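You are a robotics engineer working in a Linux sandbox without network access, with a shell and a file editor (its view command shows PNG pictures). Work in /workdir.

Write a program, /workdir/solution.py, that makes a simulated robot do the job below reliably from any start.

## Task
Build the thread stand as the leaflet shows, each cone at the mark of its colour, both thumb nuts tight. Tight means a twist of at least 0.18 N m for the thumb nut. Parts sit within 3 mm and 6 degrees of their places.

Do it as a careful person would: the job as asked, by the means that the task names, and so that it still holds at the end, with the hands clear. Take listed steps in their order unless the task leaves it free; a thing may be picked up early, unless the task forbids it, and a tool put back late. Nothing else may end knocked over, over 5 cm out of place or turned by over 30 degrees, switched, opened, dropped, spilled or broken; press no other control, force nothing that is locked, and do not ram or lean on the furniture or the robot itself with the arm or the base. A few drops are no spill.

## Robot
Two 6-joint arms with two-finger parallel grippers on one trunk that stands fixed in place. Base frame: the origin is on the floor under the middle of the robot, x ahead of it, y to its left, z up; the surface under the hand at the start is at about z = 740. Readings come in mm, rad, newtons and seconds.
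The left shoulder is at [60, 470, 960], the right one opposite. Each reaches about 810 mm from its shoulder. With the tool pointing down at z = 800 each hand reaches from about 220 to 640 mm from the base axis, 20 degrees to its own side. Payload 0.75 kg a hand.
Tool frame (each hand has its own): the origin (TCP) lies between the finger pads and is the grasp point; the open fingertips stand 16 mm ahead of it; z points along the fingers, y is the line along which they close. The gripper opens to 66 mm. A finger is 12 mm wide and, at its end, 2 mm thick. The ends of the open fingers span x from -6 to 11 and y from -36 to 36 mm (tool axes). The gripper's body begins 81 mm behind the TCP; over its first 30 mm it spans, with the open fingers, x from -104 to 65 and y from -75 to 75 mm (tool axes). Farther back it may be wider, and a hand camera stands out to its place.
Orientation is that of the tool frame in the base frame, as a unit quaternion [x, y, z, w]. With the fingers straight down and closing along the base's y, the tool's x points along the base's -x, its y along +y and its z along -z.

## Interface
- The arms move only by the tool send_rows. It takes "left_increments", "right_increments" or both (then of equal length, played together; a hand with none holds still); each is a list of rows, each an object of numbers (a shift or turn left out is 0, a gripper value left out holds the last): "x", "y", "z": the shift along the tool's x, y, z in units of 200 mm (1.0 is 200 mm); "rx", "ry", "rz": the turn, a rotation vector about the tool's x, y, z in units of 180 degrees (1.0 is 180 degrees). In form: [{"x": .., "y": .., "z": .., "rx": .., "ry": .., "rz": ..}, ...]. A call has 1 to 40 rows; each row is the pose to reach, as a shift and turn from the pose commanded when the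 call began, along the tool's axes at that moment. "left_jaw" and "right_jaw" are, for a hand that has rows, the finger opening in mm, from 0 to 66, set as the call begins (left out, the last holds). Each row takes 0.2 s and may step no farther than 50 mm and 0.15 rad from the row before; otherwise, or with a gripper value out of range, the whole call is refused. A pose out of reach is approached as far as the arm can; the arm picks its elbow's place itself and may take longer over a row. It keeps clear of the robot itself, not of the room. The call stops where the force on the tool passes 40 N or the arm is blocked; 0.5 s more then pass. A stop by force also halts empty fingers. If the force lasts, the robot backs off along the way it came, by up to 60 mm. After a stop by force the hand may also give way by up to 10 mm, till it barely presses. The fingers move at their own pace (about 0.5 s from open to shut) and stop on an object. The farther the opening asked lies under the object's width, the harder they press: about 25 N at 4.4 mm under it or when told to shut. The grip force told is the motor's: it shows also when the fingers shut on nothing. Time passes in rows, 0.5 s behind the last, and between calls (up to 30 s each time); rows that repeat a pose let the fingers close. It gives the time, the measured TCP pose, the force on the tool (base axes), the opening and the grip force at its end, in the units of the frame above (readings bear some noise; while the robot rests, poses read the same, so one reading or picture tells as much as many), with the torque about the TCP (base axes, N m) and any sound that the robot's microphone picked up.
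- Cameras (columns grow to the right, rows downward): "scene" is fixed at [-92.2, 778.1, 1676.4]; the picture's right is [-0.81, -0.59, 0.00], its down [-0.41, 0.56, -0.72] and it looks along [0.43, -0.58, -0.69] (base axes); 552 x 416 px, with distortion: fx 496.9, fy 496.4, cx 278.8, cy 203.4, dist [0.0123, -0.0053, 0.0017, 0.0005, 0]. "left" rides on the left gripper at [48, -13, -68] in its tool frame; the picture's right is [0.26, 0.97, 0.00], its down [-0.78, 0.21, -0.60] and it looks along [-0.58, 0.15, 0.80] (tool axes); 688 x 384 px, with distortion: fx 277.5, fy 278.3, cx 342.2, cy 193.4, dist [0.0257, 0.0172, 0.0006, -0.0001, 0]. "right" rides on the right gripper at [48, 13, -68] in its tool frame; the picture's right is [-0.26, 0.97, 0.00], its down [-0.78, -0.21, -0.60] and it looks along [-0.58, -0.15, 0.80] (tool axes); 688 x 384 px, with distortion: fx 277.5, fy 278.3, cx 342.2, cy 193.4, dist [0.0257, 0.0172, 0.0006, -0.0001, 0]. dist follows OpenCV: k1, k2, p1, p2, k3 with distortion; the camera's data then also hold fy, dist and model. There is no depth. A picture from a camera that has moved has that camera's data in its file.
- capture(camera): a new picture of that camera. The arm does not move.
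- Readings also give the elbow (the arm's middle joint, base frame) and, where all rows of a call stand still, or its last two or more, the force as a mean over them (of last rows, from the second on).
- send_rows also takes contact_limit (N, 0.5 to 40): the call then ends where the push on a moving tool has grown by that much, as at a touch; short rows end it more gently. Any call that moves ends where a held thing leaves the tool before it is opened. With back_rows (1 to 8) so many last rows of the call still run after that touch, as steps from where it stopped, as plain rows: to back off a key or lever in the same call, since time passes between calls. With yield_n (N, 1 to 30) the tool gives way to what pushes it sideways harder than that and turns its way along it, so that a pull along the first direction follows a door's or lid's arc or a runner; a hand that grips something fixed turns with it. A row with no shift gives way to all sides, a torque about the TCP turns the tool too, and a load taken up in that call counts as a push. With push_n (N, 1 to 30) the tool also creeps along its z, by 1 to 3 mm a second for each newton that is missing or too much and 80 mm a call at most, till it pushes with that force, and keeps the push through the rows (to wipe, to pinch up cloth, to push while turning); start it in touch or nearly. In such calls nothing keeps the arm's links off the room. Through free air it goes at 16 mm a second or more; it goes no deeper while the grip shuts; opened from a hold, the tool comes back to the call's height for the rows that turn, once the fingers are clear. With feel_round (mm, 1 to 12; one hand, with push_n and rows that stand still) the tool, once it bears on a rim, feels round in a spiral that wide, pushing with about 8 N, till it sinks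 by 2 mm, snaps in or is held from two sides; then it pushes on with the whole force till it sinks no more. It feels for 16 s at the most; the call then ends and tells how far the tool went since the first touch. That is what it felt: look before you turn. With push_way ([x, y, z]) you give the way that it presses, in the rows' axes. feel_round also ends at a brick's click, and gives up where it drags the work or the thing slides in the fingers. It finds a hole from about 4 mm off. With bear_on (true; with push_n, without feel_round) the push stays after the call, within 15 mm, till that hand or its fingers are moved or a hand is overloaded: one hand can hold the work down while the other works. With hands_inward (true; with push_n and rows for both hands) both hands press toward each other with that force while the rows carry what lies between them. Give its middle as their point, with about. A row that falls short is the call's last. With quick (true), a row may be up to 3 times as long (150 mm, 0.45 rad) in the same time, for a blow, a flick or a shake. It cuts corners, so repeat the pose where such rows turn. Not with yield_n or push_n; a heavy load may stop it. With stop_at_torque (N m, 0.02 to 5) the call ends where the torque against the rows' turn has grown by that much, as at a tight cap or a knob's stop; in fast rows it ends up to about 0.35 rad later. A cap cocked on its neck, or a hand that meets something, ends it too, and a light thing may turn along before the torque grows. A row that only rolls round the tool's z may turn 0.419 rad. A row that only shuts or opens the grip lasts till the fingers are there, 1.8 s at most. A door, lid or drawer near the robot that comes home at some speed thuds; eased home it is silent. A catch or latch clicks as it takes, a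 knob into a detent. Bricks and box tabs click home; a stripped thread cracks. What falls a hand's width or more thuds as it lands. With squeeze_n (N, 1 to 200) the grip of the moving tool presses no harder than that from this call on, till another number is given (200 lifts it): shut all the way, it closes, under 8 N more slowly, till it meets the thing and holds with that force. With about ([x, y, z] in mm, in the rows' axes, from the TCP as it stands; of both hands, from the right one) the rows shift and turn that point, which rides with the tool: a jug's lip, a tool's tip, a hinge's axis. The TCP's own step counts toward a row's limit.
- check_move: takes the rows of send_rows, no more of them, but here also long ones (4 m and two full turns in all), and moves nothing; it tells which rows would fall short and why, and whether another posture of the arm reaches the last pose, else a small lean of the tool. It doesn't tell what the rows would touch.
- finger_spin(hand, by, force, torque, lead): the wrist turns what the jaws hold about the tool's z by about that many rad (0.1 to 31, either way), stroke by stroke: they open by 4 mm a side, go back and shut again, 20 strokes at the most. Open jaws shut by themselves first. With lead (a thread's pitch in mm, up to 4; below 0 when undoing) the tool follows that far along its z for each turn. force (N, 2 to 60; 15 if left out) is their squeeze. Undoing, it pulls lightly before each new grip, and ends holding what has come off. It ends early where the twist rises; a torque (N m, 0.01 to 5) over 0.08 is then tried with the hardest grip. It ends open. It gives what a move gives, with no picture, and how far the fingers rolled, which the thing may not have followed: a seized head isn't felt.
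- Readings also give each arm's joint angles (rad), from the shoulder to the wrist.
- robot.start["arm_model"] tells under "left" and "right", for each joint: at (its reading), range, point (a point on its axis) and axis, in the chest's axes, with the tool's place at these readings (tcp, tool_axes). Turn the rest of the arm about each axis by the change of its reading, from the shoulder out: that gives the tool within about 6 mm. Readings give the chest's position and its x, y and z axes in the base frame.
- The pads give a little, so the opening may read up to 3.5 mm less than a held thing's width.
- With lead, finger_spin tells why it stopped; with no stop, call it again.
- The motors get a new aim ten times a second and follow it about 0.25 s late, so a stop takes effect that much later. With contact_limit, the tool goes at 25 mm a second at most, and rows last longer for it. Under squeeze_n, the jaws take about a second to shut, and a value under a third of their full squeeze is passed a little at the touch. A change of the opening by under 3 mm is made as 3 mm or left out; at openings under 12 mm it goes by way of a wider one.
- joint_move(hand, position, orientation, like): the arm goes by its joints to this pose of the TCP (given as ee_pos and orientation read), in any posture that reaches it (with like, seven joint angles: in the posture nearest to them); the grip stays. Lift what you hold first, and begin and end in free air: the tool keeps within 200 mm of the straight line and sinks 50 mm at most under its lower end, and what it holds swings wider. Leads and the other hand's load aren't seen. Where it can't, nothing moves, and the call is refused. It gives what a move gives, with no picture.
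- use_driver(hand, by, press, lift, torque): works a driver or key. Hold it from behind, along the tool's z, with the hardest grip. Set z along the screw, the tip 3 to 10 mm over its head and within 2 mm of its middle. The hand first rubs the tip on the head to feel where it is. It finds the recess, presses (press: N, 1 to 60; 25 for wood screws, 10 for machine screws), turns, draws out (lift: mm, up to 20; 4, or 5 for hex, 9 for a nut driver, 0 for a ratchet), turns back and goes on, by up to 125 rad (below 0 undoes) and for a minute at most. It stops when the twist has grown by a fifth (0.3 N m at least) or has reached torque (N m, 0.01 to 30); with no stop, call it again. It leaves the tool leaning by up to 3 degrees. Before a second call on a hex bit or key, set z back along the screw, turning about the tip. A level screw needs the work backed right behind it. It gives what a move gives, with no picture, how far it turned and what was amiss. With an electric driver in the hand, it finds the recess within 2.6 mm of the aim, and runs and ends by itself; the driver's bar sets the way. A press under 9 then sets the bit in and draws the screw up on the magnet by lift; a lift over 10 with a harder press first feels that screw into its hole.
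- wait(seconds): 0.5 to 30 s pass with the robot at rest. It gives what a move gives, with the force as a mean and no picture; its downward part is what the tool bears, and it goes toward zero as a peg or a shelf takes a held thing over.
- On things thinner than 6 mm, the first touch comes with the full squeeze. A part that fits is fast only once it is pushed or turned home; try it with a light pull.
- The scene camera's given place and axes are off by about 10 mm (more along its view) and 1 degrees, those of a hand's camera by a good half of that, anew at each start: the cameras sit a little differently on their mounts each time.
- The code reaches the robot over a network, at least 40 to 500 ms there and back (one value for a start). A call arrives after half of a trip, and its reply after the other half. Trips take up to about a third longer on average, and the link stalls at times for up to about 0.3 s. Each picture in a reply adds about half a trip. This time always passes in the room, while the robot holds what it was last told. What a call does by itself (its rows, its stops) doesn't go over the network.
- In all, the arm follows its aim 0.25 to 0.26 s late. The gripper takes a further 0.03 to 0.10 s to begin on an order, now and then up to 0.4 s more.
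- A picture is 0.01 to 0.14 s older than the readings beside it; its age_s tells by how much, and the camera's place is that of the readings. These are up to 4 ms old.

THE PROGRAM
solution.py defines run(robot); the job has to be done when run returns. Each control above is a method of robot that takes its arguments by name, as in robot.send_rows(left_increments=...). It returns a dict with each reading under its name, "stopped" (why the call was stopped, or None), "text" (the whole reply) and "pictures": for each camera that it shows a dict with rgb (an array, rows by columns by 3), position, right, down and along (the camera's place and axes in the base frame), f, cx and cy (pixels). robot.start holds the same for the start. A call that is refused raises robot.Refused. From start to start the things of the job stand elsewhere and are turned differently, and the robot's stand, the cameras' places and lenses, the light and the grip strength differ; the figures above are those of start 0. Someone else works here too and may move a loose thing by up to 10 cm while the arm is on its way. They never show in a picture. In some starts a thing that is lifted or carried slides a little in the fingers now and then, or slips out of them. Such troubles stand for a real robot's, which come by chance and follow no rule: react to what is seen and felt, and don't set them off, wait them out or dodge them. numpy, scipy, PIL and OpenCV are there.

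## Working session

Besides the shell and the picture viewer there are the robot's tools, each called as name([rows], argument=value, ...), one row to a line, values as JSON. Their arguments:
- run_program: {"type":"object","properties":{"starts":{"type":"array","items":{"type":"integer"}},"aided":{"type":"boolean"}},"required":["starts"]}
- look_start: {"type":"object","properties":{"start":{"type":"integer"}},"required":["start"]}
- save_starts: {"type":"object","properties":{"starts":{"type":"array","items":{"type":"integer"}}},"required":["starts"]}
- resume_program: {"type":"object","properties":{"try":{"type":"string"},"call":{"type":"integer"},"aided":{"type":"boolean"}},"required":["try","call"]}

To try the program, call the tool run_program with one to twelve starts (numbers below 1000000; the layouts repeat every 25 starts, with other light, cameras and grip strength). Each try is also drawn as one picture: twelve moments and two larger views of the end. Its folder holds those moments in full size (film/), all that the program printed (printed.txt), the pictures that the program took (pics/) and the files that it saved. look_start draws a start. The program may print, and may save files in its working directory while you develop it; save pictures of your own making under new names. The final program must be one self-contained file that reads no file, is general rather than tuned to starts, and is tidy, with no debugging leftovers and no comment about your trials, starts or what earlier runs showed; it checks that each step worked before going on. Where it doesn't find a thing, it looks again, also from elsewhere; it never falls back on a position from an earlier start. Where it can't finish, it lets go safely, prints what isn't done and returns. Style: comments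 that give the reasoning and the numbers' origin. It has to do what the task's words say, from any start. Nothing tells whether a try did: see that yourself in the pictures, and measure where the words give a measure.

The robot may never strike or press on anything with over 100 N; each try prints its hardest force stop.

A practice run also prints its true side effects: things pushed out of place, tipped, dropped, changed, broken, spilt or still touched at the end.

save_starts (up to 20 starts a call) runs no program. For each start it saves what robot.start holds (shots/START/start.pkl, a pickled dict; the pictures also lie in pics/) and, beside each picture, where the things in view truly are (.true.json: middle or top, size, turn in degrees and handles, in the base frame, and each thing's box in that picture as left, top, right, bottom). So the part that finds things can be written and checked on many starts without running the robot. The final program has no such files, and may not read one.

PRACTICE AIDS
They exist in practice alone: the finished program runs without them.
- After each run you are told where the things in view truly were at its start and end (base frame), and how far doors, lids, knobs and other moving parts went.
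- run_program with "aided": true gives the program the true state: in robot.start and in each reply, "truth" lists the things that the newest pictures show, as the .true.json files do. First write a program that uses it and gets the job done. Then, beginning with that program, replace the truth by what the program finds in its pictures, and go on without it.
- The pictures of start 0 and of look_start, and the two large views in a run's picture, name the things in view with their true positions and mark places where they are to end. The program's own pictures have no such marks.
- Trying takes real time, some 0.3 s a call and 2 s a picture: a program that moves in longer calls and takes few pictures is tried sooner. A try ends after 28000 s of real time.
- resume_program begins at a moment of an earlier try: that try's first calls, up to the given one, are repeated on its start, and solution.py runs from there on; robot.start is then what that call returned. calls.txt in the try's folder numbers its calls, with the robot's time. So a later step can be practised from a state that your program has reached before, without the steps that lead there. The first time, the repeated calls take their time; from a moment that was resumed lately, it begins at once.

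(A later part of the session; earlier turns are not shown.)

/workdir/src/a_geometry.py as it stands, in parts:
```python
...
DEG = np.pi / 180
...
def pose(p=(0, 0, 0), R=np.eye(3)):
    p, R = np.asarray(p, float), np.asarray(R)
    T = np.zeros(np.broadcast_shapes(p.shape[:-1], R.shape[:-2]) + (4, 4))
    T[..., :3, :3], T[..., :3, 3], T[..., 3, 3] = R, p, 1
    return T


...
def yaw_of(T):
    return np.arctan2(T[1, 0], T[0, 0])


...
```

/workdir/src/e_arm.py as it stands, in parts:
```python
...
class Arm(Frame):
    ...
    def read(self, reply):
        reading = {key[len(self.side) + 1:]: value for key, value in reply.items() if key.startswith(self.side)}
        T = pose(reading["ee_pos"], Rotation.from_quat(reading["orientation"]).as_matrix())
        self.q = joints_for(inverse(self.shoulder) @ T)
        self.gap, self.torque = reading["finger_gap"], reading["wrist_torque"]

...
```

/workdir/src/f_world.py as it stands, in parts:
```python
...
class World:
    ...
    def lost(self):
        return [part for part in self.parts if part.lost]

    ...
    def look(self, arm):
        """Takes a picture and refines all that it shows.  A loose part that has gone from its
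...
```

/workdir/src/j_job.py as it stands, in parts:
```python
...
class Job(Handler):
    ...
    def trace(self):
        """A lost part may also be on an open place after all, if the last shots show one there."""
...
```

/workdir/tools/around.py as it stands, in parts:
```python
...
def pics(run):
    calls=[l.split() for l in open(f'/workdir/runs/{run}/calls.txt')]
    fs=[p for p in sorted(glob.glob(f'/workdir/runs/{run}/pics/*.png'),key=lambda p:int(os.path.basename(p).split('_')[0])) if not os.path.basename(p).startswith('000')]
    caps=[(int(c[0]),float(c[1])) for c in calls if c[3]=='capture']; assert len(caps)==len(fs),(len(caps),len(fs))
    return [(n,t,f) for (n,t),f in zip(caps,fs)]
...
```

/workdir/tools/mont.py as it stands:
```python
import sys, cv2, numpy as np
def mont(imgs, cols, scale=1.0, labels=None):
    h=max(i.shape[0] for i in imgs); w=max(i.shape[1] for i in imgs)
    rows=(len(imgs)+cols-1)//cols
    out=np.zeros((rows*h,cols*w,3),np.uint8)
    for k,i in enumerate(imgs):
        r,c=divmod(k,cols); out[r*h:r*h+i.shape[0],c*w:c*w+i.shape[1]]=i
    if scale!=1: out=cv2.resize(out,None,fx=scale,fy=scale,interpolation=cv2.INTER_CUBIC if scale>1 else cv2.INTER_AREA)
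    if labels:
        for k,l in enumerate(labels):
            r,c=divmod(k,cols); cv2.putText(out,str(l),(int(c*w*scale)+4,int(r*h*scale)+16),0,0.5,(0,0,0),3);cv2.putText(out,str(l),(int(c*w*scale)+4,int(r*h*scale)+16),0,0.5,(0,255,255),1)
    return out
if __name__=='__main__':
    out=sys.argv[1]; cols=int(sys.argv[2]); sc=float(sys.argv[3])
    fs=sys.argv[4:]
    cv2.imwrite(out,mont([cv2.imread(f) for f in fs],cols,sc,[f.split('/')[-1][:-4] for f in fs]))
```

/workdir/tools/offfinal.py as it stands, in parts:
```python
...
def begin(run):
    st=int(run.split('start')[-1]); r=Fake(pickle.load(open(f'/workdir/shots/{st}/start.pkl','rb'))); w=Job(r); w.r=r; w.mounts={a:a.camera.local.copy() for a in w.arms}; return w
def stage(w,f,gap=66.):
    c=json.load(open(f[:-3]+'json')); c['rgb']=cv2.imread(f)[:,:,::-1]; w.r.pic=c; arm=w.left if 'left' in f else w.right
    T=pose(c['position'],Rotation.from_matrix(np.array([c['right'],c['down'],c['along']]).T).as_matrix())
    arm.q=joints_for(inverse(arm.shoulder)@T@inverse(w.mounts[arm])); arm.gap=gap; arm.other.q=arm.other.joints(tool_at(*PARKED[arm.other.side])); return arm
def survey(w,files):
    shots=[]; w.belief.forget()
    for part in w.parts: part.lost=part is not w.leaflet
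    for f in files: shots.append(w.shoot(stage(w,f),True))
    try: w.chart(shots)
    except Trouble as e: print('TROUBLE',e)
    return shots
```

View /workdir/v/m3.png

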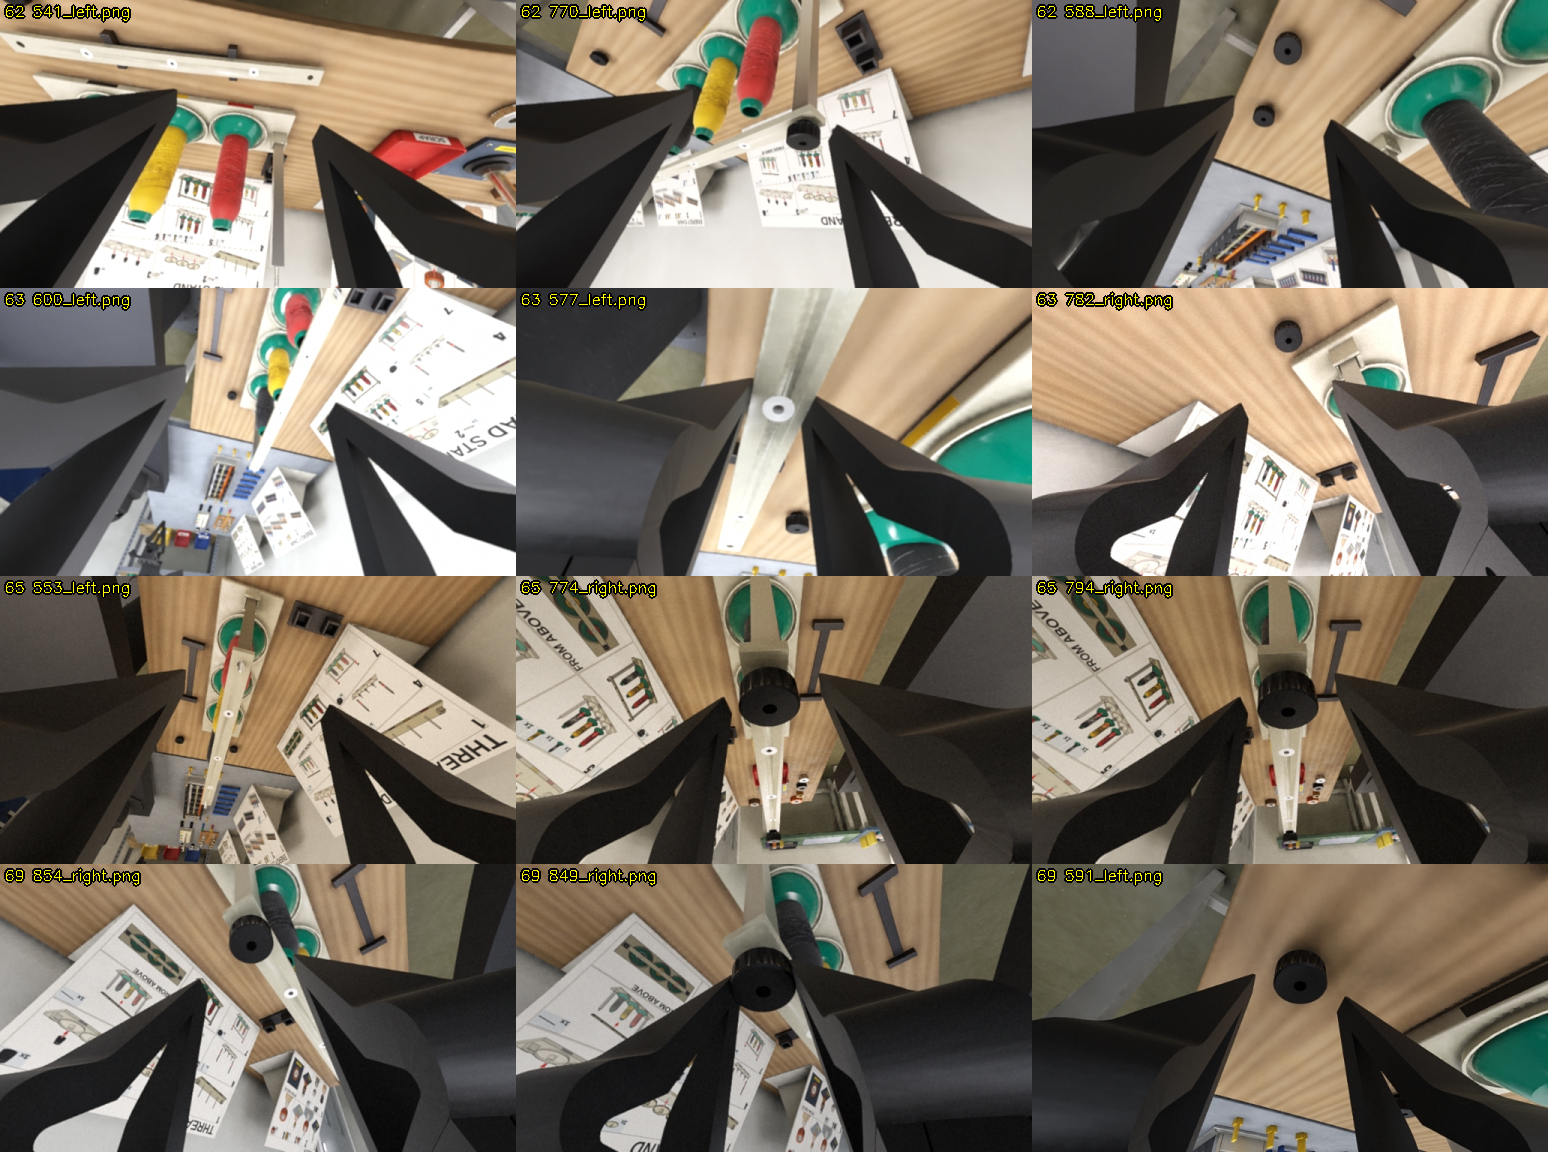

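```bash
cd /workdir && OMP_NUM_THREADS=1 python - <<'E'
import sys; sys.path.insert(0,'tools')
from mont import mont; from around import pics; import cv2,os
ims=[];lab=[]
for s in (63,65):
    p=pics(f'030_start{s}')
    for k in (0,5):
        f=p[k] if isinstance(p[k],str) else p[k][-1]
        ims.append(cv2.imread(f)); lab.append(f'{s} '+os.path.basename(f))
cv2.imwrite('v/m4.png',mont(ims,2,1,lab))
E
cat tools/around.py; cat runs/030_start76/printed.txt | head -30; head -130 runs/030_start76/calls.txt | cut -c1-110
```

```text
# around.py out run call before after : the pictures of a try around a call
import sys,glob,os,cv2
sys.path.insert(0,'/workdir/tools'); from mont import mont
def pics(run):
    calls=[l.split() for l in open(f'/workdir/runs/{run}/calls.txt')]
    fs=[p for p in sorted(glob.glob(f'/workdir/runs/{run}/pics/*.png'),key=lambda p:int(os.path.basename(p).split('_')[0])) if not os.path.basename(p).startswith('000')]
    caps=[(int(c[0]),float(c[1])) for c in calls if c[3]=='capture']; assert len(caps)==len(fs),(len(caps),len(fs))
    return [(n,t,f) for (n,t),f in zip(caps,fs)]
if __name__=='__main__':
    ims=[];lab=[]
    a=sys.argv[2:]
    for run,call,b,f in zip(*[iter(a)]*4):
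        P=pics(run); k=sum(n<int(call) for n,_,_ in P)
        for n,t,p in P[k-int(b):k+int(f)]: ims.append(cv2.imread(p)); lab.append(f'{run[9:]} #{n} {t:.0f}s {p.split("_")[-1][0]}')
    cv2.imwrite(sys.argv[1],mont(ims,4,.6,lab))
Setback: the right camera does not show the foot
Setback: the thumb nut does not go down
Setback: the thumb nut is not found
Setback: the thumb nut is not found
Setback: the post does not go down
The thread stand is built and both thumb nuts are tight.
1 0.8 s joint_move
2 4.7 s send_rows
3 5.4 s joint_move
4 11.3 s send_rows
5 11.4 s capture
6 14.2 s send_rows
7 14.2 s capture
8 17.7 s send_rows
9 17.8 s capture
10 20.2 s send_rows
11 20.3 s capture
12 23.0 s send_rows
13 27.1 s send_rows
14 27.1 s capture
15 29.6 s send_rows
16 29.6 s capture
17 32.7 s send_rows
18 32.8 s capture
19 35.0 s send_rows
20 35.1 s capture
21 37.8 s send_rows
22 49.4 s send_rows
23 49.5 s capture
24 52.1 s send_rows
25 52.2 s capture
26 56.1 s send_rows
27 56.2 s capture
28 58.8 s send_rows
29 58.9 s capture
30 61.6 s send_rows
31 65.5 s send_rows
32 65.5 s capture
33 67.8 s send_rows
34 67.9 s capture
35 70.6 s send_rows
36 70.6 s capture
37 72.5 s send_rows
38 72.5 s capture
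39 75.5 s send_rows
40 100.2 s send_rows
41 100.3 s capture
42 107.0 s send_rows
43 111.4 s send_rows
44 111.4 s capture
45 116.3 s send_rows
46 122.6 s send_rows
47 122.7 s capture
48 127.4 s send_rows
49 127.4 s capture
50 136.4 s send_rows
51 136.5 s capture
52 146.6 s send_rows
53 149.5 s send_rows
54 156.2 s send_rows
55 156.2 s capture
56 160.0 s send_rows
57 161.2 s send_rows
58 165.6 s send_rows
59 165.6 s capture
60 167.7 s send_rows
61 167.8 s capture
62 169.4 s send_rows
63 169.4 s capture
64 170.9 s send_rows
65 172.0 s send_rows
66 173.7 s send_rows
67 175.3 s send_rows
68 175.3 s capture
69 180.2 s send_rows
70 180.2 s capture
71 182.4 s send_rows
72 183.5 s send_rows
73 184.4 s send_rows
74 186.6 s send_rows
75 186.6 s capture
76 188.3 s send_rows
77 188.6 s capture
78 190.1 s send_rows
79 191.1 s send_rows
80 192.1 s send_rows
81 193.0 s send_rows
82 194.0 s send_rows
83 194.9 s send_rows
84 196.9 s send_rows
85 196.9 s capture
86 198.7 s send_rows
87 198.8 s capture
88 200.3 s send_rows
89 202.3 s send_rows
90 202.3 s capture
91 204.4 s send_rows
92 206.0 s send_rows
93 207.6 s send_rows
94 209.1 s send_rows
95 210.1 s send_rows
96 210.1 s capture
97 213.4 s send_rows
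98 213.4 s capture
99 215.1 s send_rows
100 217.2 s send_rows
101 217.3 s capture
102 220.4 s send_rows
103 221.6 s send_rows
104 221.6 s capture
105 224.8 s send_rows
106 224.8 s capture
107 226.5 s send_rows
108 232.3 s send_rows
109 235.1 s send_rows
110 235.2 s capture
111 236.8 s send_rows
112 236.8 s capture
113 238.3 s send_rows
114 239.4 s send_rows
115 240.6 s send_rows
116 242.1 s send_rows
117 242.2 s capture
118 249.6 s send_rows
119 249.7 s capture
120 252.2 s send_rows
121 254.1 s send_rows
122 254.2 s capture
123 256.2 s send_rows
124 257.8 s send_rows
125 259.6 s send_rows
126 261.1 s send_rows
127 262.3 s send_rows
128 262.3 s capture
129 264.0 s send_rows
130 266.3 s send_rows
```

View /workdir/v/m4.png

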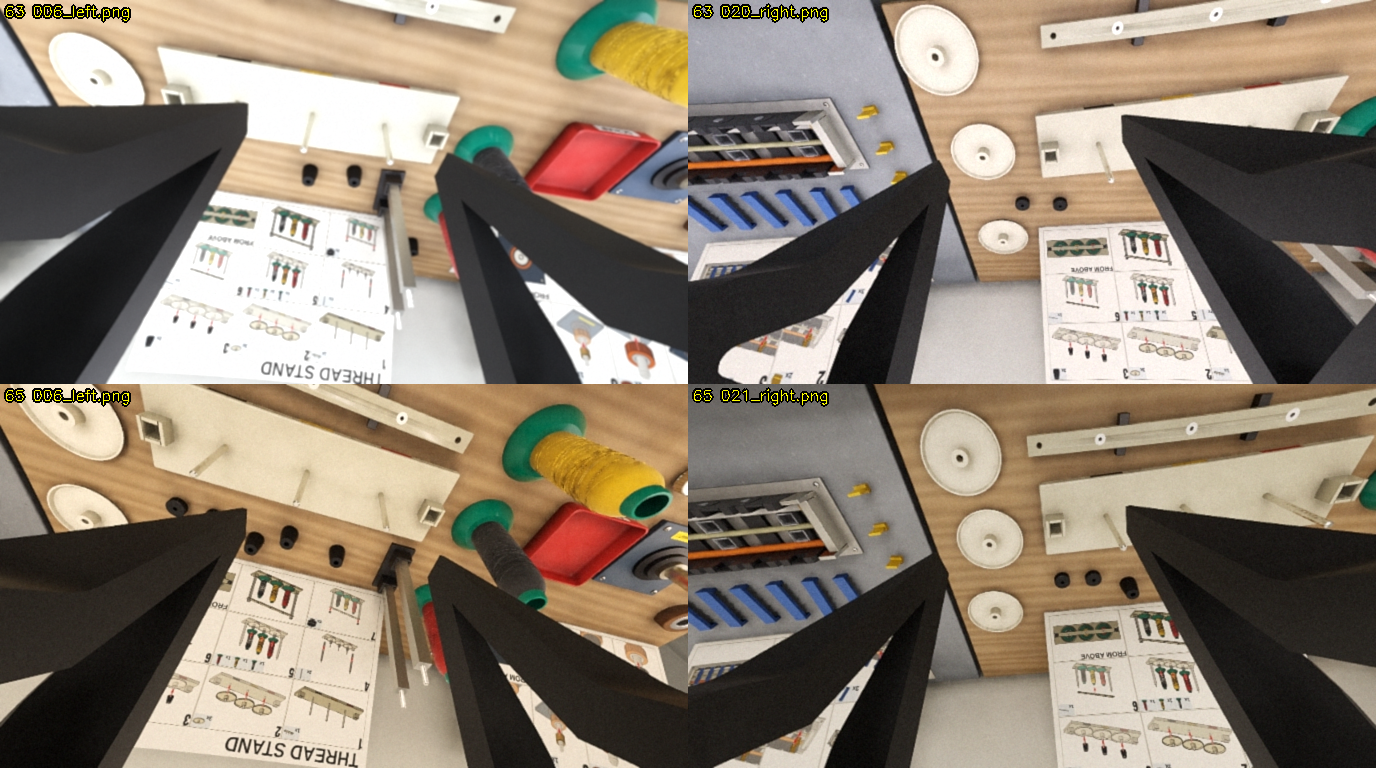

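```bash
cd /workdir && cat tools/devlib.py | head -80; cat > /tmp/r76.py <<'E'
exec(open('/workdir/tools/offfinal.py').read())
P=pics('030_start76'); w=begin('030_start76')
def rep(tag):
    b=w.bar; print(tag,'lost',[p.kind.name for p in w.lost()],'bar',b.pose[:3,3].round(),round(yaw_of(b.pose)/DEG,1),'foot',w.foot.pose[:3,3].round(),flush=True)
survey(w,[p[2] for p in P[:8]]); rep('s1')
sh=survey(w,[p[2] for p in P[8:16]]); rep('s2')
w.trace(); rep('trace')
for n,t,f in P[16:22]:
    w.look(stage(w,f)); rep(f'{n} look'); w.trace(); rep(f'{n} trace')
E
OMP_NUM_THREADS=1 python /tmp/r76.py; OMP_NUM_THREADS=1 python tools/around.py v/a.png 030_start76 23 0 16
```

```text
import sys,json,pickle,time
sys.path.insert(0,'/workdir/tools')
from mont import mont
np.set_printoptions(precision=2, suppress=True, linewidth=170)
NAMES={'thread stand foot':FOOT,'square post':POST,'cone dish':DISH,'cone holder':HOLDER,'thumb nut':NUT,'binding thread cone':CONE,'thread guide bar':BAR}
_fit_init=Fit.__init__
def _fi(s,T,samples,weight,miss,found): _fit_init(s,T,samples,weight,miss,found); s.samples,s.found=samples,found
Fit.__init__=_fi
def truth_of(st):
    tr={}
    for c in ['scene','left','right']:
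        for x in json.load(open(f'/workdir/shots/{st}/pics/000_{c}.true.json'))['things']: tr[tuple(x['centre'])]=x
    return list(tr.values())
def true_pose(t): return standing(*t['centre'][:2],t['foot_top_z'][0],0. if NAMES[t['name']].round else (t['yaw']+90)*DEG)
def report(w,truth,out=print):
    s=''
    for p in w.parts:
        c=[true_pose(t) for t in truth if NAMES.get(t['name']) is p.kind]
        if p.lost: s+=f' {p.kind.name}:LOST'
        elif c:
            d=min((p.pose[:3,3]-T[:3,3] for T in c),key=np.linalg.norm); s+=f' {p.kind.name[:4]}:{d[0]:.1f},{d[1]:.1f}'
    out(s)
def overlay(shot):
    im=np.clip(shot.view.rgb,0,255).astype(np.uint8)[:,:,::-1].copy()
    for part,f in list(shot.fits.items())+list(getattr(shot,'rejected',{}).items()):
        ok=shot.fits.get(part) is f
        for p,w in zip(f.samples.uv,f.found): cv2.circle(im,tuple((p*16).astype(int)),11,((255,0,0) if ok else (0,160,0)) if w>.4 else (0,0,255),-1,cv2.LINE_AA,4)
        c=np.clip(np.median(f.samples.uv,0),(0,10),(640,380)).astype(int)
        for col,th in(((0,0,0),3),((0,255,255) if ok else (80,80,255),1)): cv2.putText(im,'%d/%d'%(100*f.support,f.amount),tuple(c+8),0,0.38,col,th,cv2.LINE_AA)
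    return im
def zoom(shot,part,size=440,fit=None,plain=False):
    f=fit or shot.fits[part]; uv=f.samples.uv; c=(uv.min(0)+uv.max(0))/2; h=max(np.ptp(uv,axis=0).max()/2+12,20); k=size/2/h
    M=np.array([[k,0,size/2-k*c[0]],[0,k,size/2-k*c[1]]]); im=cv2.warpAffine(np.clip(shot.view.rgb*shot.view.gain,0,255).astype(np.uint8)[:,:,::-1],M,(size,size),flags=cv2.INTER_CUBIC)
    if not plain:
        for p,w in zip(uv@M[:,:2].T+M[:,2],f.found): cv2.circle(im,tuple((p*16).astype(int)),20,(255,0,0) if w>.4 else (255,0,255),-1,cv2.LINE_AA,4)
    return im
TROUBLE the right camera does not show the foot
s1 lost ['cone', 'cone', 'cone', 'post rack', 'post', 'post', 'bar', 'bar rest', 'dish', 'dish', 'dish', 'holder', 'holder', 'holder', 'thumb nut', 'thumb nut'] bar [0. 0. 0.] 0.0 foot [448. 110. 740.]
s2 lost ['cone', 'bar', 'bar rest'] bar [0. 0. 0.] 0.0 foot [442. 106. 740.]
trace lost ['cone', 'bar', 'bar rest'] bar [0. 0. 0.] 0.0 foot [442. 106. 740.]
41 look lost ['cone'] bar [288. 224. 754.] 12.7 foot [442. 105. 740.]
41 trace lost ['cone'] bar [288. 224. 754.] 12.7 foot [442. 105. 740.]
44 look lost ['cone'] bar [288. 224. 754.] 12.7 foot [442. 105. 740.]
44 trace lost ['cone'] bar [288. 224. 754.] 12.7 foot [442. 105. 740.]
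47 look lost ['cone'] bar [287. 224. 754.] 12.5 foot [442. 106. 740.]
47 trace lost ['cone'] bar [287. 224. 754.] 12.5 foot [442. 106. 740.]
49 look lost ['cone'] bar [287. 224. 754.] 12.5 foot [442. 106. 740.]
49 trace lost ['cone'] bar [287. 224. 754.] 12.5 foot [442. 106. 740.]
51 look lost [] bar [287. 223. 754.] 12.5 foot [442. 105. 740.]
51 trace lost [] bar [287. 223. 754.] 12.5 foot [442. 105. 740.]
55 look lost [] bar [287. 223. 754.] 12.5 foot [442. 105. 740.]
55 trace lost [] bar [287. 223. 754.] 12.5 foot [442. 105. 740.]
```

View /workdir/v/a.png

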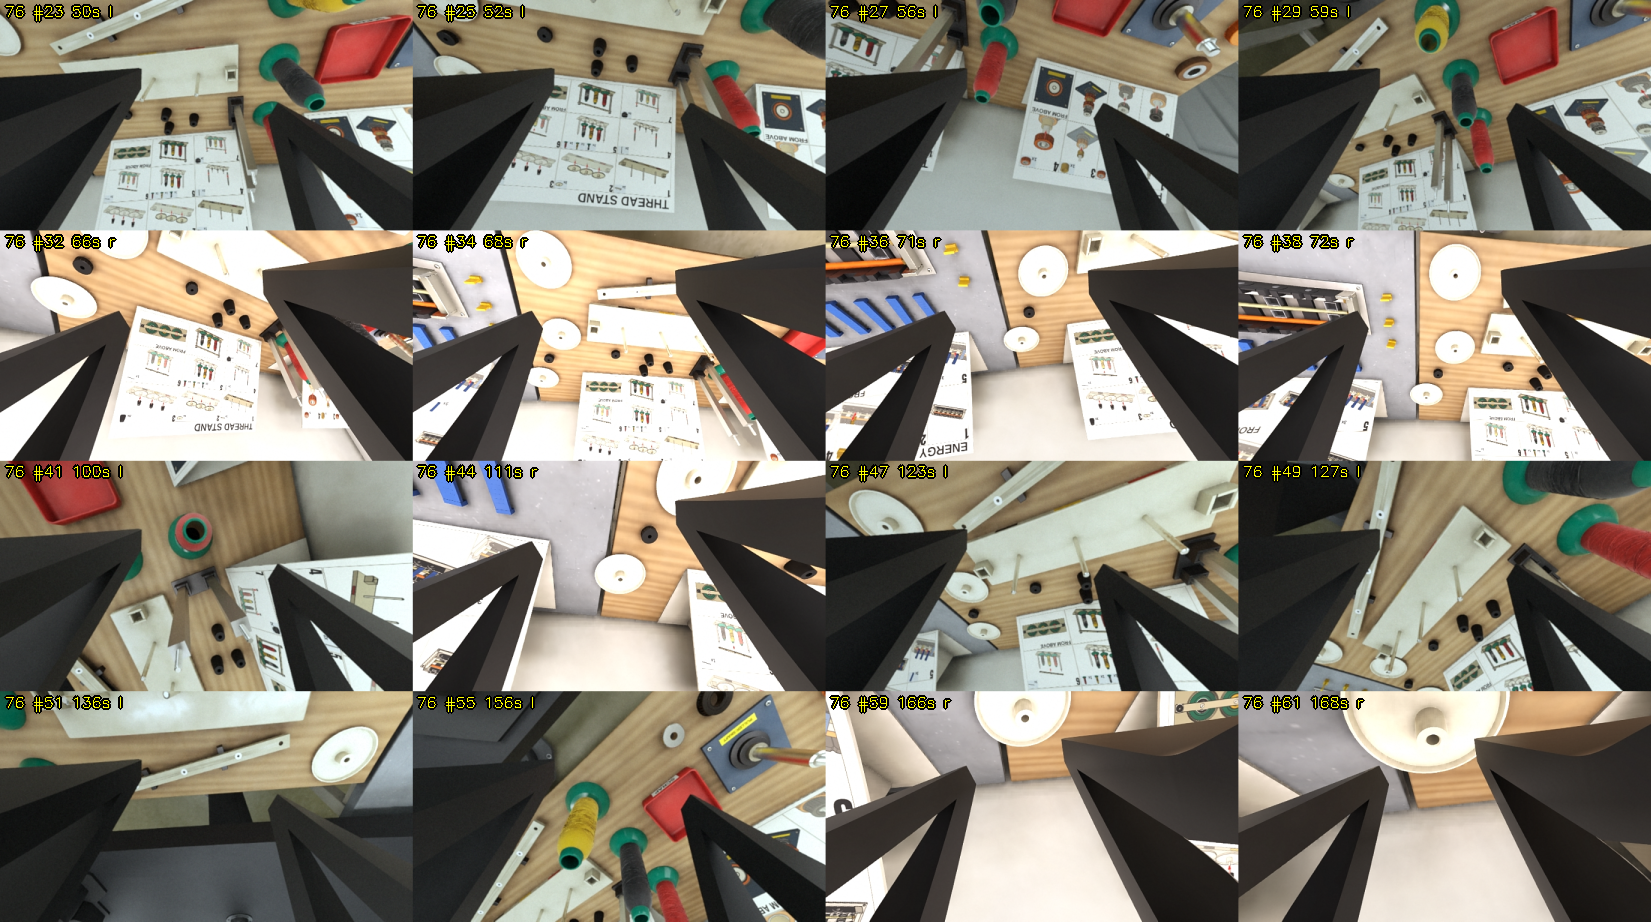

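```bash
cd /workdir && cat runs/030_start75/printed.txt | cut -c1-200; cat tools/offplan.py; sed -n 1,330p src/b_shapes.py
```

```text
Setback: the dish has been moved
Setback: the right arm fell short: stopped in row 18 (right hand): the held thing left the tool; the commanded pose is now the measured one
Setback: the left arm fell short: stopped in row 6 (left hand): the held thing left the tool; the commanded pose is now the measured one
Setback: no way is found to bring the left holder
Setback: no way is found to bring the left holder
Setback: no way is found to bring the left holder
Setback: no way is found to bring the left holder
Setback: no way is found to bring the left holder
Setback: no way is found to bring the left holder
Setback: no way is found to bring the left holder
Setback: no way is found to bring the left holder
Setback: no way is found to bring the left holder
Not done: the left holder, the right post, the left post, the right cone, the middle cone, the left cone, the guide bar, the left thumb nut, the right thumb nut
import glob,pickle,sys,time,json
for f in sorted(glob.glob('/workdir/src/[a-z]_*.py')): exec(open(f).read())
exec(open('/workdir/tools/devlib.py').read())
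class Fake:
    def __init__(s,start): s.start=start
def setup(st):
    w=Job(Fake(pickle.load(open(f'/workdir/shots/{st}/start.pkl','rb')))); tr=truth_of(st)
    for t in tr:
        if t['name'] in NAMES: next(p for p in w.of(NAMES[t['name']]) if p.lost).stand(true_pose(t),spread())
    a,b=(p.pose[:3,3] for p in w.of(POST)); w.rack.stand(standing(*(a+b)[:2]/2,740,np.arctan2(*(b-a)[1::-1])),spread())
    w.rests.stand(raised(w.bar.pose,-14),spread()); ly=55+50*round((w.foot.pose[1,3]-55)/50-.2); w.leaflet.stand(standing(650,ly,740),spread())
    for k,c in enumerate(np.random.default_rng(st).permutation(w.of(CONE))): c.colours=[(0,2,np.eye(3)[k]*100+20)]; w.foot.colours.append((k,2,np.eye(3)[k]*100+20))
    for p in w.of(POST): p.lift=RACK_LIFT
    for a in w.arms: a.q=a.joints(tool_at(*PARKED[a.side]))
    return w
def lean_of(T): return round(180-tilt_of(T)/DEG)
ST=[]
def go(w,arm,T):
    t=time.time()
    try: n=len(w.route(arm,arm.joints(T))); r=''; ST.append((time.time()-t,n))
    except Trouble: r='!ROUTE'
    arm.q=arm.joints(T); return r
if __name__=='__main__':
  for st in map(int,sys.argv[1:]):
    w=setup(st); s=f'{st}:'; t=time.time()
    for _ in range(30):
        places=w.open_places()
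        if not places: break
        f=w.next_move(places)
        if not f:
            s+=' FAIL'+places[0].kind.name; p=w.loose(places[0].kind)[0]; p.stand(places[0].pose,spread()); places[0].part=p; p.place=places[0]; p.place.done=True; continue
        m,pl=f; arm=m.arm; part=m.part; o=arm.other; o.q=o.joints(tool_at(*PARKED[o.side])); arm.gap=HOLDS[part.kind].opening
        tag=f'{part.kind.name.split()[-1][0]}{arm.side[0].upper()}{lean_of(m.grip)}:{m.score:.0f}'
        tag+=go(w,arm,backed(part.pose@m.grip,APPROACH)); arm.q=arm.joints(raised(part.pose@m.grip,part.lift))
        part.put(arm,inverse(m.grip),spread()); arm.load=part; arm.gap=HOLDS[part.kind].width
        part.place and setattr(part.place,'part',None); part.place and setattr(part.place,'done',False); part.place=None; w.face(arm,pl); T=pl.pose; G=T@inverse(part.local); tag+=go(w,arm,raised(G,pl.rise+22)); arm.load=None; part.stand(T,spread()); arm.q=arm.joints(backed(G,APPROACH))
        if pl.parent: pl.part=part; part.place=pl; pl.done=True; part.lift=pl.rise+16; s+=' '+tag
        else: s+=f' ({tag}@{T[0,3]:.0f},{T[1,3]:.0f})'
    print(s,'%.0fs'%(time.time()-t),np.mean(ST,0).round(1),np.max(ST,0).round(1),flush=True)
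# ----------------------------------------------------------------------------
# Shapes: the edges that a camera can find on a part, and its solid bodies.
# ----------------------------------------------------------------------------

# How a face differs from what lies across its edge, as weights on R, G, B.
# White parts beat the wood most in blue, green ones fall short of it in red.
WHITE = (0.0, 0.2, 0.8)
LIT = (0.33, 0.34, 0.33)
DARK = (-0.45, -0.4, -0.15)
GREEN = (-1.0, 0.0, 0.0)
TUBE = (-0.8, 0.6, 0.0)     # a cone's green core, even against black thread
ANY = (0.0, 0.0, 0.0)       # a change of colour, either way


class Shape:
    """Edges are kept as samples.  Each lies between a main face and a second
    one.  It is an outline where one of them is seen and a crease where both are."""

    def __init__(self):
        self.parts = []         # sampled edges
        self.flanks = []        # cone flanks, whose outline depends on the view
        self.boxes = []         # (low corner, high corner)
        self.drums = []         # (x, y, z low, z high, r low, r high)

    def add_edge(self, points, tangent, main, second, outline, crease):
        n = len(points)
        looks = [np.full(3, np.nan) if look is None else look for look in (outline, crease)]
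        self.parts.append([np.broadcast_to(np.asarray(a, float), (n, 3))
                           for a in (points, tangent, main, second, *looks)])

    def line(self, a, b, main, second, outline, crease=None, step=4.0):
        a, b = np.array(a, float), np.array(b, float)
        n = int(np.clip(round(np.linalg.norm(b - a) / step), 4, 48))
        t = np.linspace(0.5, n - 0.5, n)[:, None] / n * 0.9 + 0.05
        self.add_edge(a + t * (b - a), unit(b - a), unit(np.array(main, float)),
                      unit(np.array(second, float)), outline, crease)

    def ring(self, r, z, main, second, outline, crease=None, at=(0, 0), n=24):
        """A level circle; the faces' normals are given as (outward, upward).
        Each quarter counts as an edge of its own."""
        for a in np.split((np.arange(n) + 0.5) * 2 * np.pi / n, 4):
            out = np.c_[np.cos(a), np.sin(a), 0 * a]
            self.add_edge(r * out + (*at, z), np.cross(UP, out), unit(main[0] * out + main[1] * UP),
                          unit(second[0] * out + second[1] * UP), outline, crease)

    def frame(self, half_x, half_y, z, up, outline, crease=None, at=(0, 0), hole=False, step=4.0):
        """The four edges of a level face that looks up (1) or down (-1), or of a hole in it."""
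        corners = np.array([(1, 1), (-1, 1), (-1, -1), (1, -1), (1, 1)]) * (half_x, half_y)
        for a, b in zip(corners, corners[1:]):
            wall = unit(np.r_[a + b, 0.0]) * (-1 if hole else 1)
            self.line((*(a + at), z), (*(b + at), z), up * UP, wall, outline, crease, step)

    def uprights(self, half_x, half_y, low, high, outline, crease, at=(0, 0), step=4.0):
        for sx, sy in ((1, 1), (-1, 1), (-1, -1), (1, -1)):
            x, y = at[0] + sx * half_x, at[1] + sy * half_y
            self.line((x, y, low), (x, y, high), (sx, 0, 0), (0, sy, 0), outline, crease, step)

    def drum(self, low, high, r_low, r_high, look=None, at=(0, 0), n=6):
        self.drums.append((*at, low, high, r_low, r_high))
        if look is not None:
            self.flanks.append((*at, low, high, r_low, r_high, look, n))

    def box(self, half_x, half_y, low, high, at=(0, 0)):
        self.boxes.append((np.array([at[0] - half_x, at[1] - half_y, low]),
                           np.array([at[0] + half_x, at[1] + half_y, high])))

    def edges(self, eye):
        """The samples as seen from eye: points, tangents, a direction into the
        face that is seen, its look (NaN if the edge is hidden) and edge numbers."""
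        points, tangent, main, second, outline, crease = (np.vstack(a) for a in zip(*self.parts))
        group = np.repeat(np.arange(len(self.parts)), [len(p[0]) for p in self.parts])
        ray = unit(eye - points)
        facing = np.c_[(main * ray).sum(1), (second * ray).sum(1)]
        sees_main, sees_second = (facing > 0.02).T
        look = np.where((sees_main & sees_second)[:, None], crease, outline)
        # A face seen nearly edge-on puts a crease too close to the outline to tell them apart.
        look[~(sees_main | sees_second) | sees_main & sees_second & (facing.min(1) < 0.08)] = np.nan
        own, other = (np.where(sees_main[:, None], a, b) for a, b in ((main, second), (second, main)))
        into = unit((own * other).sum(1)[:, None] * own - other)
        found = [(points, tangent, into, look, group)]
        for x, y, low, high, r_low, r_high, look, n in self.flanks:
            slope = (r_high - r_low) / (high - low)
            cosine = (r_low + slope * (eye[2] - low)) / max(np.hypot(eye[0] - x, eye[1] - y), 1e-6)
            z = np.linspace(low, high, 2 * n + 1)[1::2, None]
            for way in (1, -1):
                a = np.arctan2(eye[1] - y, eye[0] - x) + way * np.arccos(np.clip(cosine, -1, 1))
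                out = np.array([np.cos(a), np.sin(a), 0])
                found.append(((x, y, 0) + (r_low + slope * (z - low)) * out + z * UP,
                              np.tile(unit(UP + slope * out), (n, 1)), np.tile(-out, (n, 1)),
                              np.tile(look if abs(cosine) < 0.97 else (np.nan,) * 3, (n, 1)),
                              np.full(n, len(self.parts) + len(found))))
        return [np.concatenate(a) for a in zip(*found)]

    def hides(self, eye, points, margin):
        """Whether the body, grown by margin, cuts the lines from eye to points."""
        way = points - eye
        way = np.where(np.abs(way) < 1e-9, 1e-9, way)
        end = 1 - 1.5 / np.linalg.norm(way, axis=1)     # an edge does not hide itself
        hidden = np.zeros(len(points), bool)
        for low, high in self.boxes:
            a, b = (low - margin - eye) / way, (high + margin - eye) / way
            hidden |= np.maximum(np.minimum(a, b).max(1), 0) < np.minimum(np.maximum(a, b).min(1), end)
        for x, y, low, high, r_low, r_high in self.drums:
            a, b = (low - margin - eye[2]) / way[:, 2], (high + margin - eye[2]) / way[:, 2]
            start, stop = np.maximum(np.minimum(a, b), 0), np.minimum(np.maximum(a, b), end)
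            slope = (r_high - r_low) / (high - low)
            r, dr, off = r_low + margin + slope * (eye[2] - low), slope * way[:, 2], eye[:2] - (x, y)
            square = (way[:, :2] ** 2).sum(1) - dr ** 2
            linear = way[:, :2] @ off - r * dr
            nearest = np.clip(-linear / np.where(square > 1e-9, square, 1e-9), start, np.maximum(stop, start))
            inside = [square * t * t + 2 * linear * t + off @ off - r * r < 0 for t in (start, stop, nearest)]
            hidden |= (start < stop) & np.any(inside, 0)
        return hidden

    def distance(self, points):
        """From points (n x 3) to the nearest solid body; below 0 inside it."""
        beyond = [np.maximum(low - points, points - high) for low, high in self.boxes]
        for x, y, low, high, r_low, r_high in self.drums:
            radius = np.interp(points[:, 2], (low, high), (r_low, r_high))
            slant = (high - low) / np.hypot(high - low, r_high - r_low)
            beyond.append(np.c_[(np.hypot(points[:, 0] - x, points[:, 1] - y) - radius) * slant,
                                np.maximum(low - points[:, 2], points[:, 2] - high)])
        return np.min([np.linalg.norm(np.maximum(b, 0), axis=1) + np.minimum(b.max(1), 0) for b in beyond], 0)

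    def corners(self):
        """Points whose convex hull is the shape's."""
        circle = turn(2, np.arange(12) * np.pi / 6)[:, :, 0]
        return np.vstack([list(itertools.product(*zip(low, high))) for low, high in self.boxes]
                         + [r * circle + (x, y, z) for x, y, low, high, r_low, r_high in self.drums
                            for r, z in ((r_low, low), (r_high, high))])


# The parts, measured in calibrated close-ups.  Each stands on z = 0 with its middle
# on the z axis; the foot's and the bar's length lies along y.
SPINDLES = (110.0, 0.0, -110.0)
SOCKETS = (187.0, -187.0)
PLATE_TOP, SOCKET_TOP, SPINDLE_TOP = 14.2, 38.8, 115.0
HUB_TOP, HOLDER_TOP, NUT_TOP = 20.5, 33.8, 18.3
POST_SHOULDER, POST_TOP = 215.0, 237.0
BAR_TOP, REST_TOP, RACK_FLOOR = 7.8, 14.0, 8.0
RACK_SLOTS = (30.0, -30.0)
BENCH_FRONT, MAT_EDGE = -405.0, -355.0      # x and y from the leaflet's lower edge; the mat is the right neighbour's
TOP, BOTTOM, OUTSIDE, INSIDE = (0, 1), (0, -1), (1, 0), (-1, 0)


def foot_shape():
    s = Shape()
    s.box(57.9, 204.8, 0, PLATE_TOP)
    s.frame(57.9, 204.8, PLATE_TOP, 1, WHITE, WHITE, step=6)
    s.frame(57.9, 204.8, 4.3, -1, WHITE, step=9)
    for y in SPINDLES:
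        s.drum(PLATE_TOP, SPINDLE_TOP - 2, 4, 4, ANY, (0, y), n=12)
        s.ring(3.2, SPINDLE_TOP - 1, TOP, OUTSIDE, WHITE, None, (0, y), n=8)
        for way in (1, -1):     # the ends of the colour mark on the front face
            end = y + 22 * way
            s.line((-57.9, end, 6.3), (-57.9, end, 12.2), (-1, 0, 0), (0.1, -way, 0), WHITE, WHITE, step=10)
    for y in SOCKETS:
        s.box(14, 14, PLATE_TOP, SOCKET_TOP - 3, (0, y))
        s.frame(9.5, 9.5, SOCKET_TOP - 2.5, 1, None, LIT, (0, y), hole=True, step=3)
    return s


def dish_shape():
    s = Shape()
    s.drum(0, 3, 52.5, 52.5)
    s.drum(3, HUB_TOP, 10.5, 10.5)
    s.ring(53.7, 7.9, TOP, (1, -0.3), WHITE, WHITE, n=72)
    s.ring(10.5, HUB_TOP, TOP, OUTSIDE, None, LIT)
    s.ring(4.3, HUB_TOP, TOP, INSIDE, LIT, LIT, n=16)
    return s


def holder_shape():
    s = Shape()
    s.drum(0, 12, 14.3, 14.3, DARK, n=3)
    s.drum(12, HOLDER_TOP, 14.1, 10.9, DARK)
    s.ring(14.1, 0, BOTTOM, OUTSIDE, DARK)
    s.ring(14.1, 12, (1, 0.2), OUTSIDE, DARK)
    s.ring(10.9, HOLDER_TOP, TOP, (1, 0.2), DARK, LIT)
    for z, face in ((0, BOTTOM), (HOLDER_TOP, TOP)):
        s.ring(4.1, z, face, INSIDE, LIT, LIT, n=12)
    return s


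def nut_shape():
    s = Shape()
    s.drum(0, 6, 8.1, 8.1)
    s.drum(6, NUT_TOP, 13.8, 13.8, DARK, n=4)
    s.ring(8.1, 0, BOTTOM, OUTSIDE, DARK, n=16)
    s.ring(13.7, 6, BOTTOM, OUTSIDE, DARK)
    s.ring(13.5, NUT_TOP - 0.1, TOP, OUTSIDE, DARK)
    s.ring(12.9, NUT_TOP, TOP, OUTSIDE, None, LIT, n=16)        # inside the chamfer
    for z, face in ((0, BOTTOM), (NUT_TOP, TOP)):
        s.ring(3.15, z, face, INSIDE, LIT, LIT, n=12)
    return s


def post_shape():
    s = Shape()
    s.box(8, 8, 0, POST_SHOULDER)
    s.drum(POST_SHOULDER, POST_TOP - 1, 2.8, 2.8, ANY, n=5)
    for low, high in ((2, 70), (70, 140), (140, POST_SHOULDER)):
        s.uprights(8, 8, low, high, ANY, ANY, step=6)
    s.ring(2.4, POST_TOP - 0.3, TOP, (1, 0.7), ANY, n=8)
    s.frame(8, 8, 0, -1, ANY, step=3)
    s.frame(8, 8, POST_SHOULDER, 1, ANY, ANY, step=3)
    return s


def cone_shape():
    s = Shape()
    s.drum(0.3, 32, 46, 25.4, GREEN)
    s.drum(32, 130, 23.4, 23.4, ANY, n=14)
    s.drum(130, 143, 23.4, 22.7)
    s.drum(143, 152.5, 22.7, 20.6, ANY, n=3)
    s.drum(152.5, 164, 20.6, 14, ANY, n=4)
    s.drum(164, 171.5, 13.5, 13.1, TUBE, n=3)
    s.drum(171.5, 174, 13.1, 11.3)
    s.ring(46, 0.3, (1, 1), BOTTOM, GREEN, n=48)
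    s.ring(14, 164, (1, 0.5), OUTSIDE, None, TUBE, n=32)
    s.ring(11.4, 174, TOP, (1, 0.7), TUBE)
    s.ring(9.8, 174, TOP, INSIDE, LIT, LIT, n=16)
    return s


def bar_shape():
    s = Shape()
    s.box(12, 201.9, 0, BAR_TOP)
    s.frame(12, 201.9, BAR_TOP, 1, WHITE, WHITE)
    s.frame(12, 201.9, 0, -1, WHITE, step=8)
    for y in SOCKETS:
        s.ring(3.4, BAR_TOP, TOP, INSIDE, WHITE, WHITE, (0, y), n=12)
    for y in SPINDLES:
        s.ring(2, BAR_TOP, TOP, INSIDE, WHITE, WHITE, (0, y), n=8)
    return s


def rack_shape():
    """The black block in which the posts wait."""
    s = Shape()
    s.box(52, 22, 0, RACK_FLOOR)
    s.frame(52, 22, RACK_FLOOR, 1, DARK)
    s.frame(52, 22, 0, -1, DARK)
    for x in RACK_SLOTS:
        s.box(14, 14, RACK_FLOOR, 32, (x, 0))
    return s


def rests_shape():
    """The two black blocks on which the bar waits."""
    s = Shape()
    for y in (70, -70):
        s.box(24, 16, 0, REST_TOP, (0, y))
    return s


SHEET_TOP = turn(1, 28 * DEG) @ (0, 0, 297)     # a leaflet is an A3 sheet that leans back by 28 degrees


def add_easel(s, at=(0, 0)):
    """A leaflet's body, as a stair that rises from the middle of its lower edge."""
    for x, _, z in np.arange(6)[:, None] / 6 * SHEET_TOP:
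        s.box(80 - x / 2, 210, z, z + SHEET_TOP[2] / 6, (at[0] + 82 + x / 2, at[1]))


def leaflet_shape():
    s = Shape()
    face = np.cross(SHEET_TOP, (0, 1, 0))
    s.line((0, -210, 1), (0, 210, 1), face, -UP, WHITE, step=10)
    for y in (210, -210):
        s.line((0, y, 1), SHEET_TOP / 2 + (0, y, 0), face, (40, y, 0), ANY, ANY, step=10)
    add_easel(s)
    return s


def surroundings_shape():
    """What to keep clear of, measured from the middle of the leaflet's lower edge."""
    s = Shape()
    for x, y, top in (((200, 600), (-2000, 2000), 900),         # the wall
                      ((-265, -115), (385, 540), 30),           # the left neighbour's tray,
                      ((-410, 0), (480, 1500), 40),             # small parts
                      ((-280, 0), (540, 1500), 140),            # and work
                      ((-410, 200), (-1500, -420), 60),         # the right neighbour's parts
                      ((-20, 200), (-1500, -480), 300)):        # and leaflet
        s.box(np.ptp(x) / 2, np.ptp(y) / 2, -200, top, (np.mean(x), np.mean(y)))
    add_easel(s, (-42, 595))                                    # the left neighbour's leaflet
    return s


def trunk_shape():
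    """The robot's platform and the bases of its arms, in the base frame, as check_move reports them."""
    s = Shape()
    s.box(150, 2000, 0, 840)
    for y in (470, -470):
        s.drum(840, 1020, 72, 72, at=(60, y))
    return s


def fingers_shape(gap):
    """The fingers' outline in the tool frame, as the hand's camera sees it."""
    s = Shape()
    for way in (1, -1):
        g = way * gap / 2
        s.line((8.1, g, 16), (-1.8, g, 16), (0, -way, 0), (0, 0, 1), DARK, step=1.5)
        s.line((-1.8, g, 16), (-21.9, g + 5.55 * way, -40), (0, -way, 0), (-1, 0, 0.25), DARK, step=2.5)
        s.line((8.1, g + 1.9 * way, 16), (14.4, g + 15.9 * way, -16), (1, 0, 0.25), (0, way, 0.4), DARK, step=1.5)
    return s


def hand_spheres(gap):
    """Spheres (x, y, z, r) that fill the hand, in the tool frame.  The sizes follow the
    task's figures and pictures of one hand by the other."""
    g = gap / 2
    rods = [[(0, 0, -105, 27), (0, 0, -200, 34)],                   # motor and wrist
            [(-45, 0, -115, 14), (-80, 0, -110, 28)],               # bracket with its box
            [(54, -14, -76, 14), (54, 14, -76, 14)],                # camera
            [(-8, -48, -84, 19), (-8, 48, -84, 19)], [(6, -48, -84, 19), (6, 48, -84, 19)]]     # rail
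    for way in (1, -1):
        for x in (-13, 10):
            rods.append([(x / 4 + 2, way * (g + 9), -10, 7), (x, way * (g + 17), -45, 12),
                         (x, way * (g + 22), -72, 15)])
        rods.append([(3, way * (g + 1), 16, 0), (3, way * (g + 4), 2, 0)])    # the tips, as points
    return np.vstack([polyline(rod, max(1, round(np.linalg.norm(np.subtract(*rod[:2])) / 22))) for rod in rods])
```

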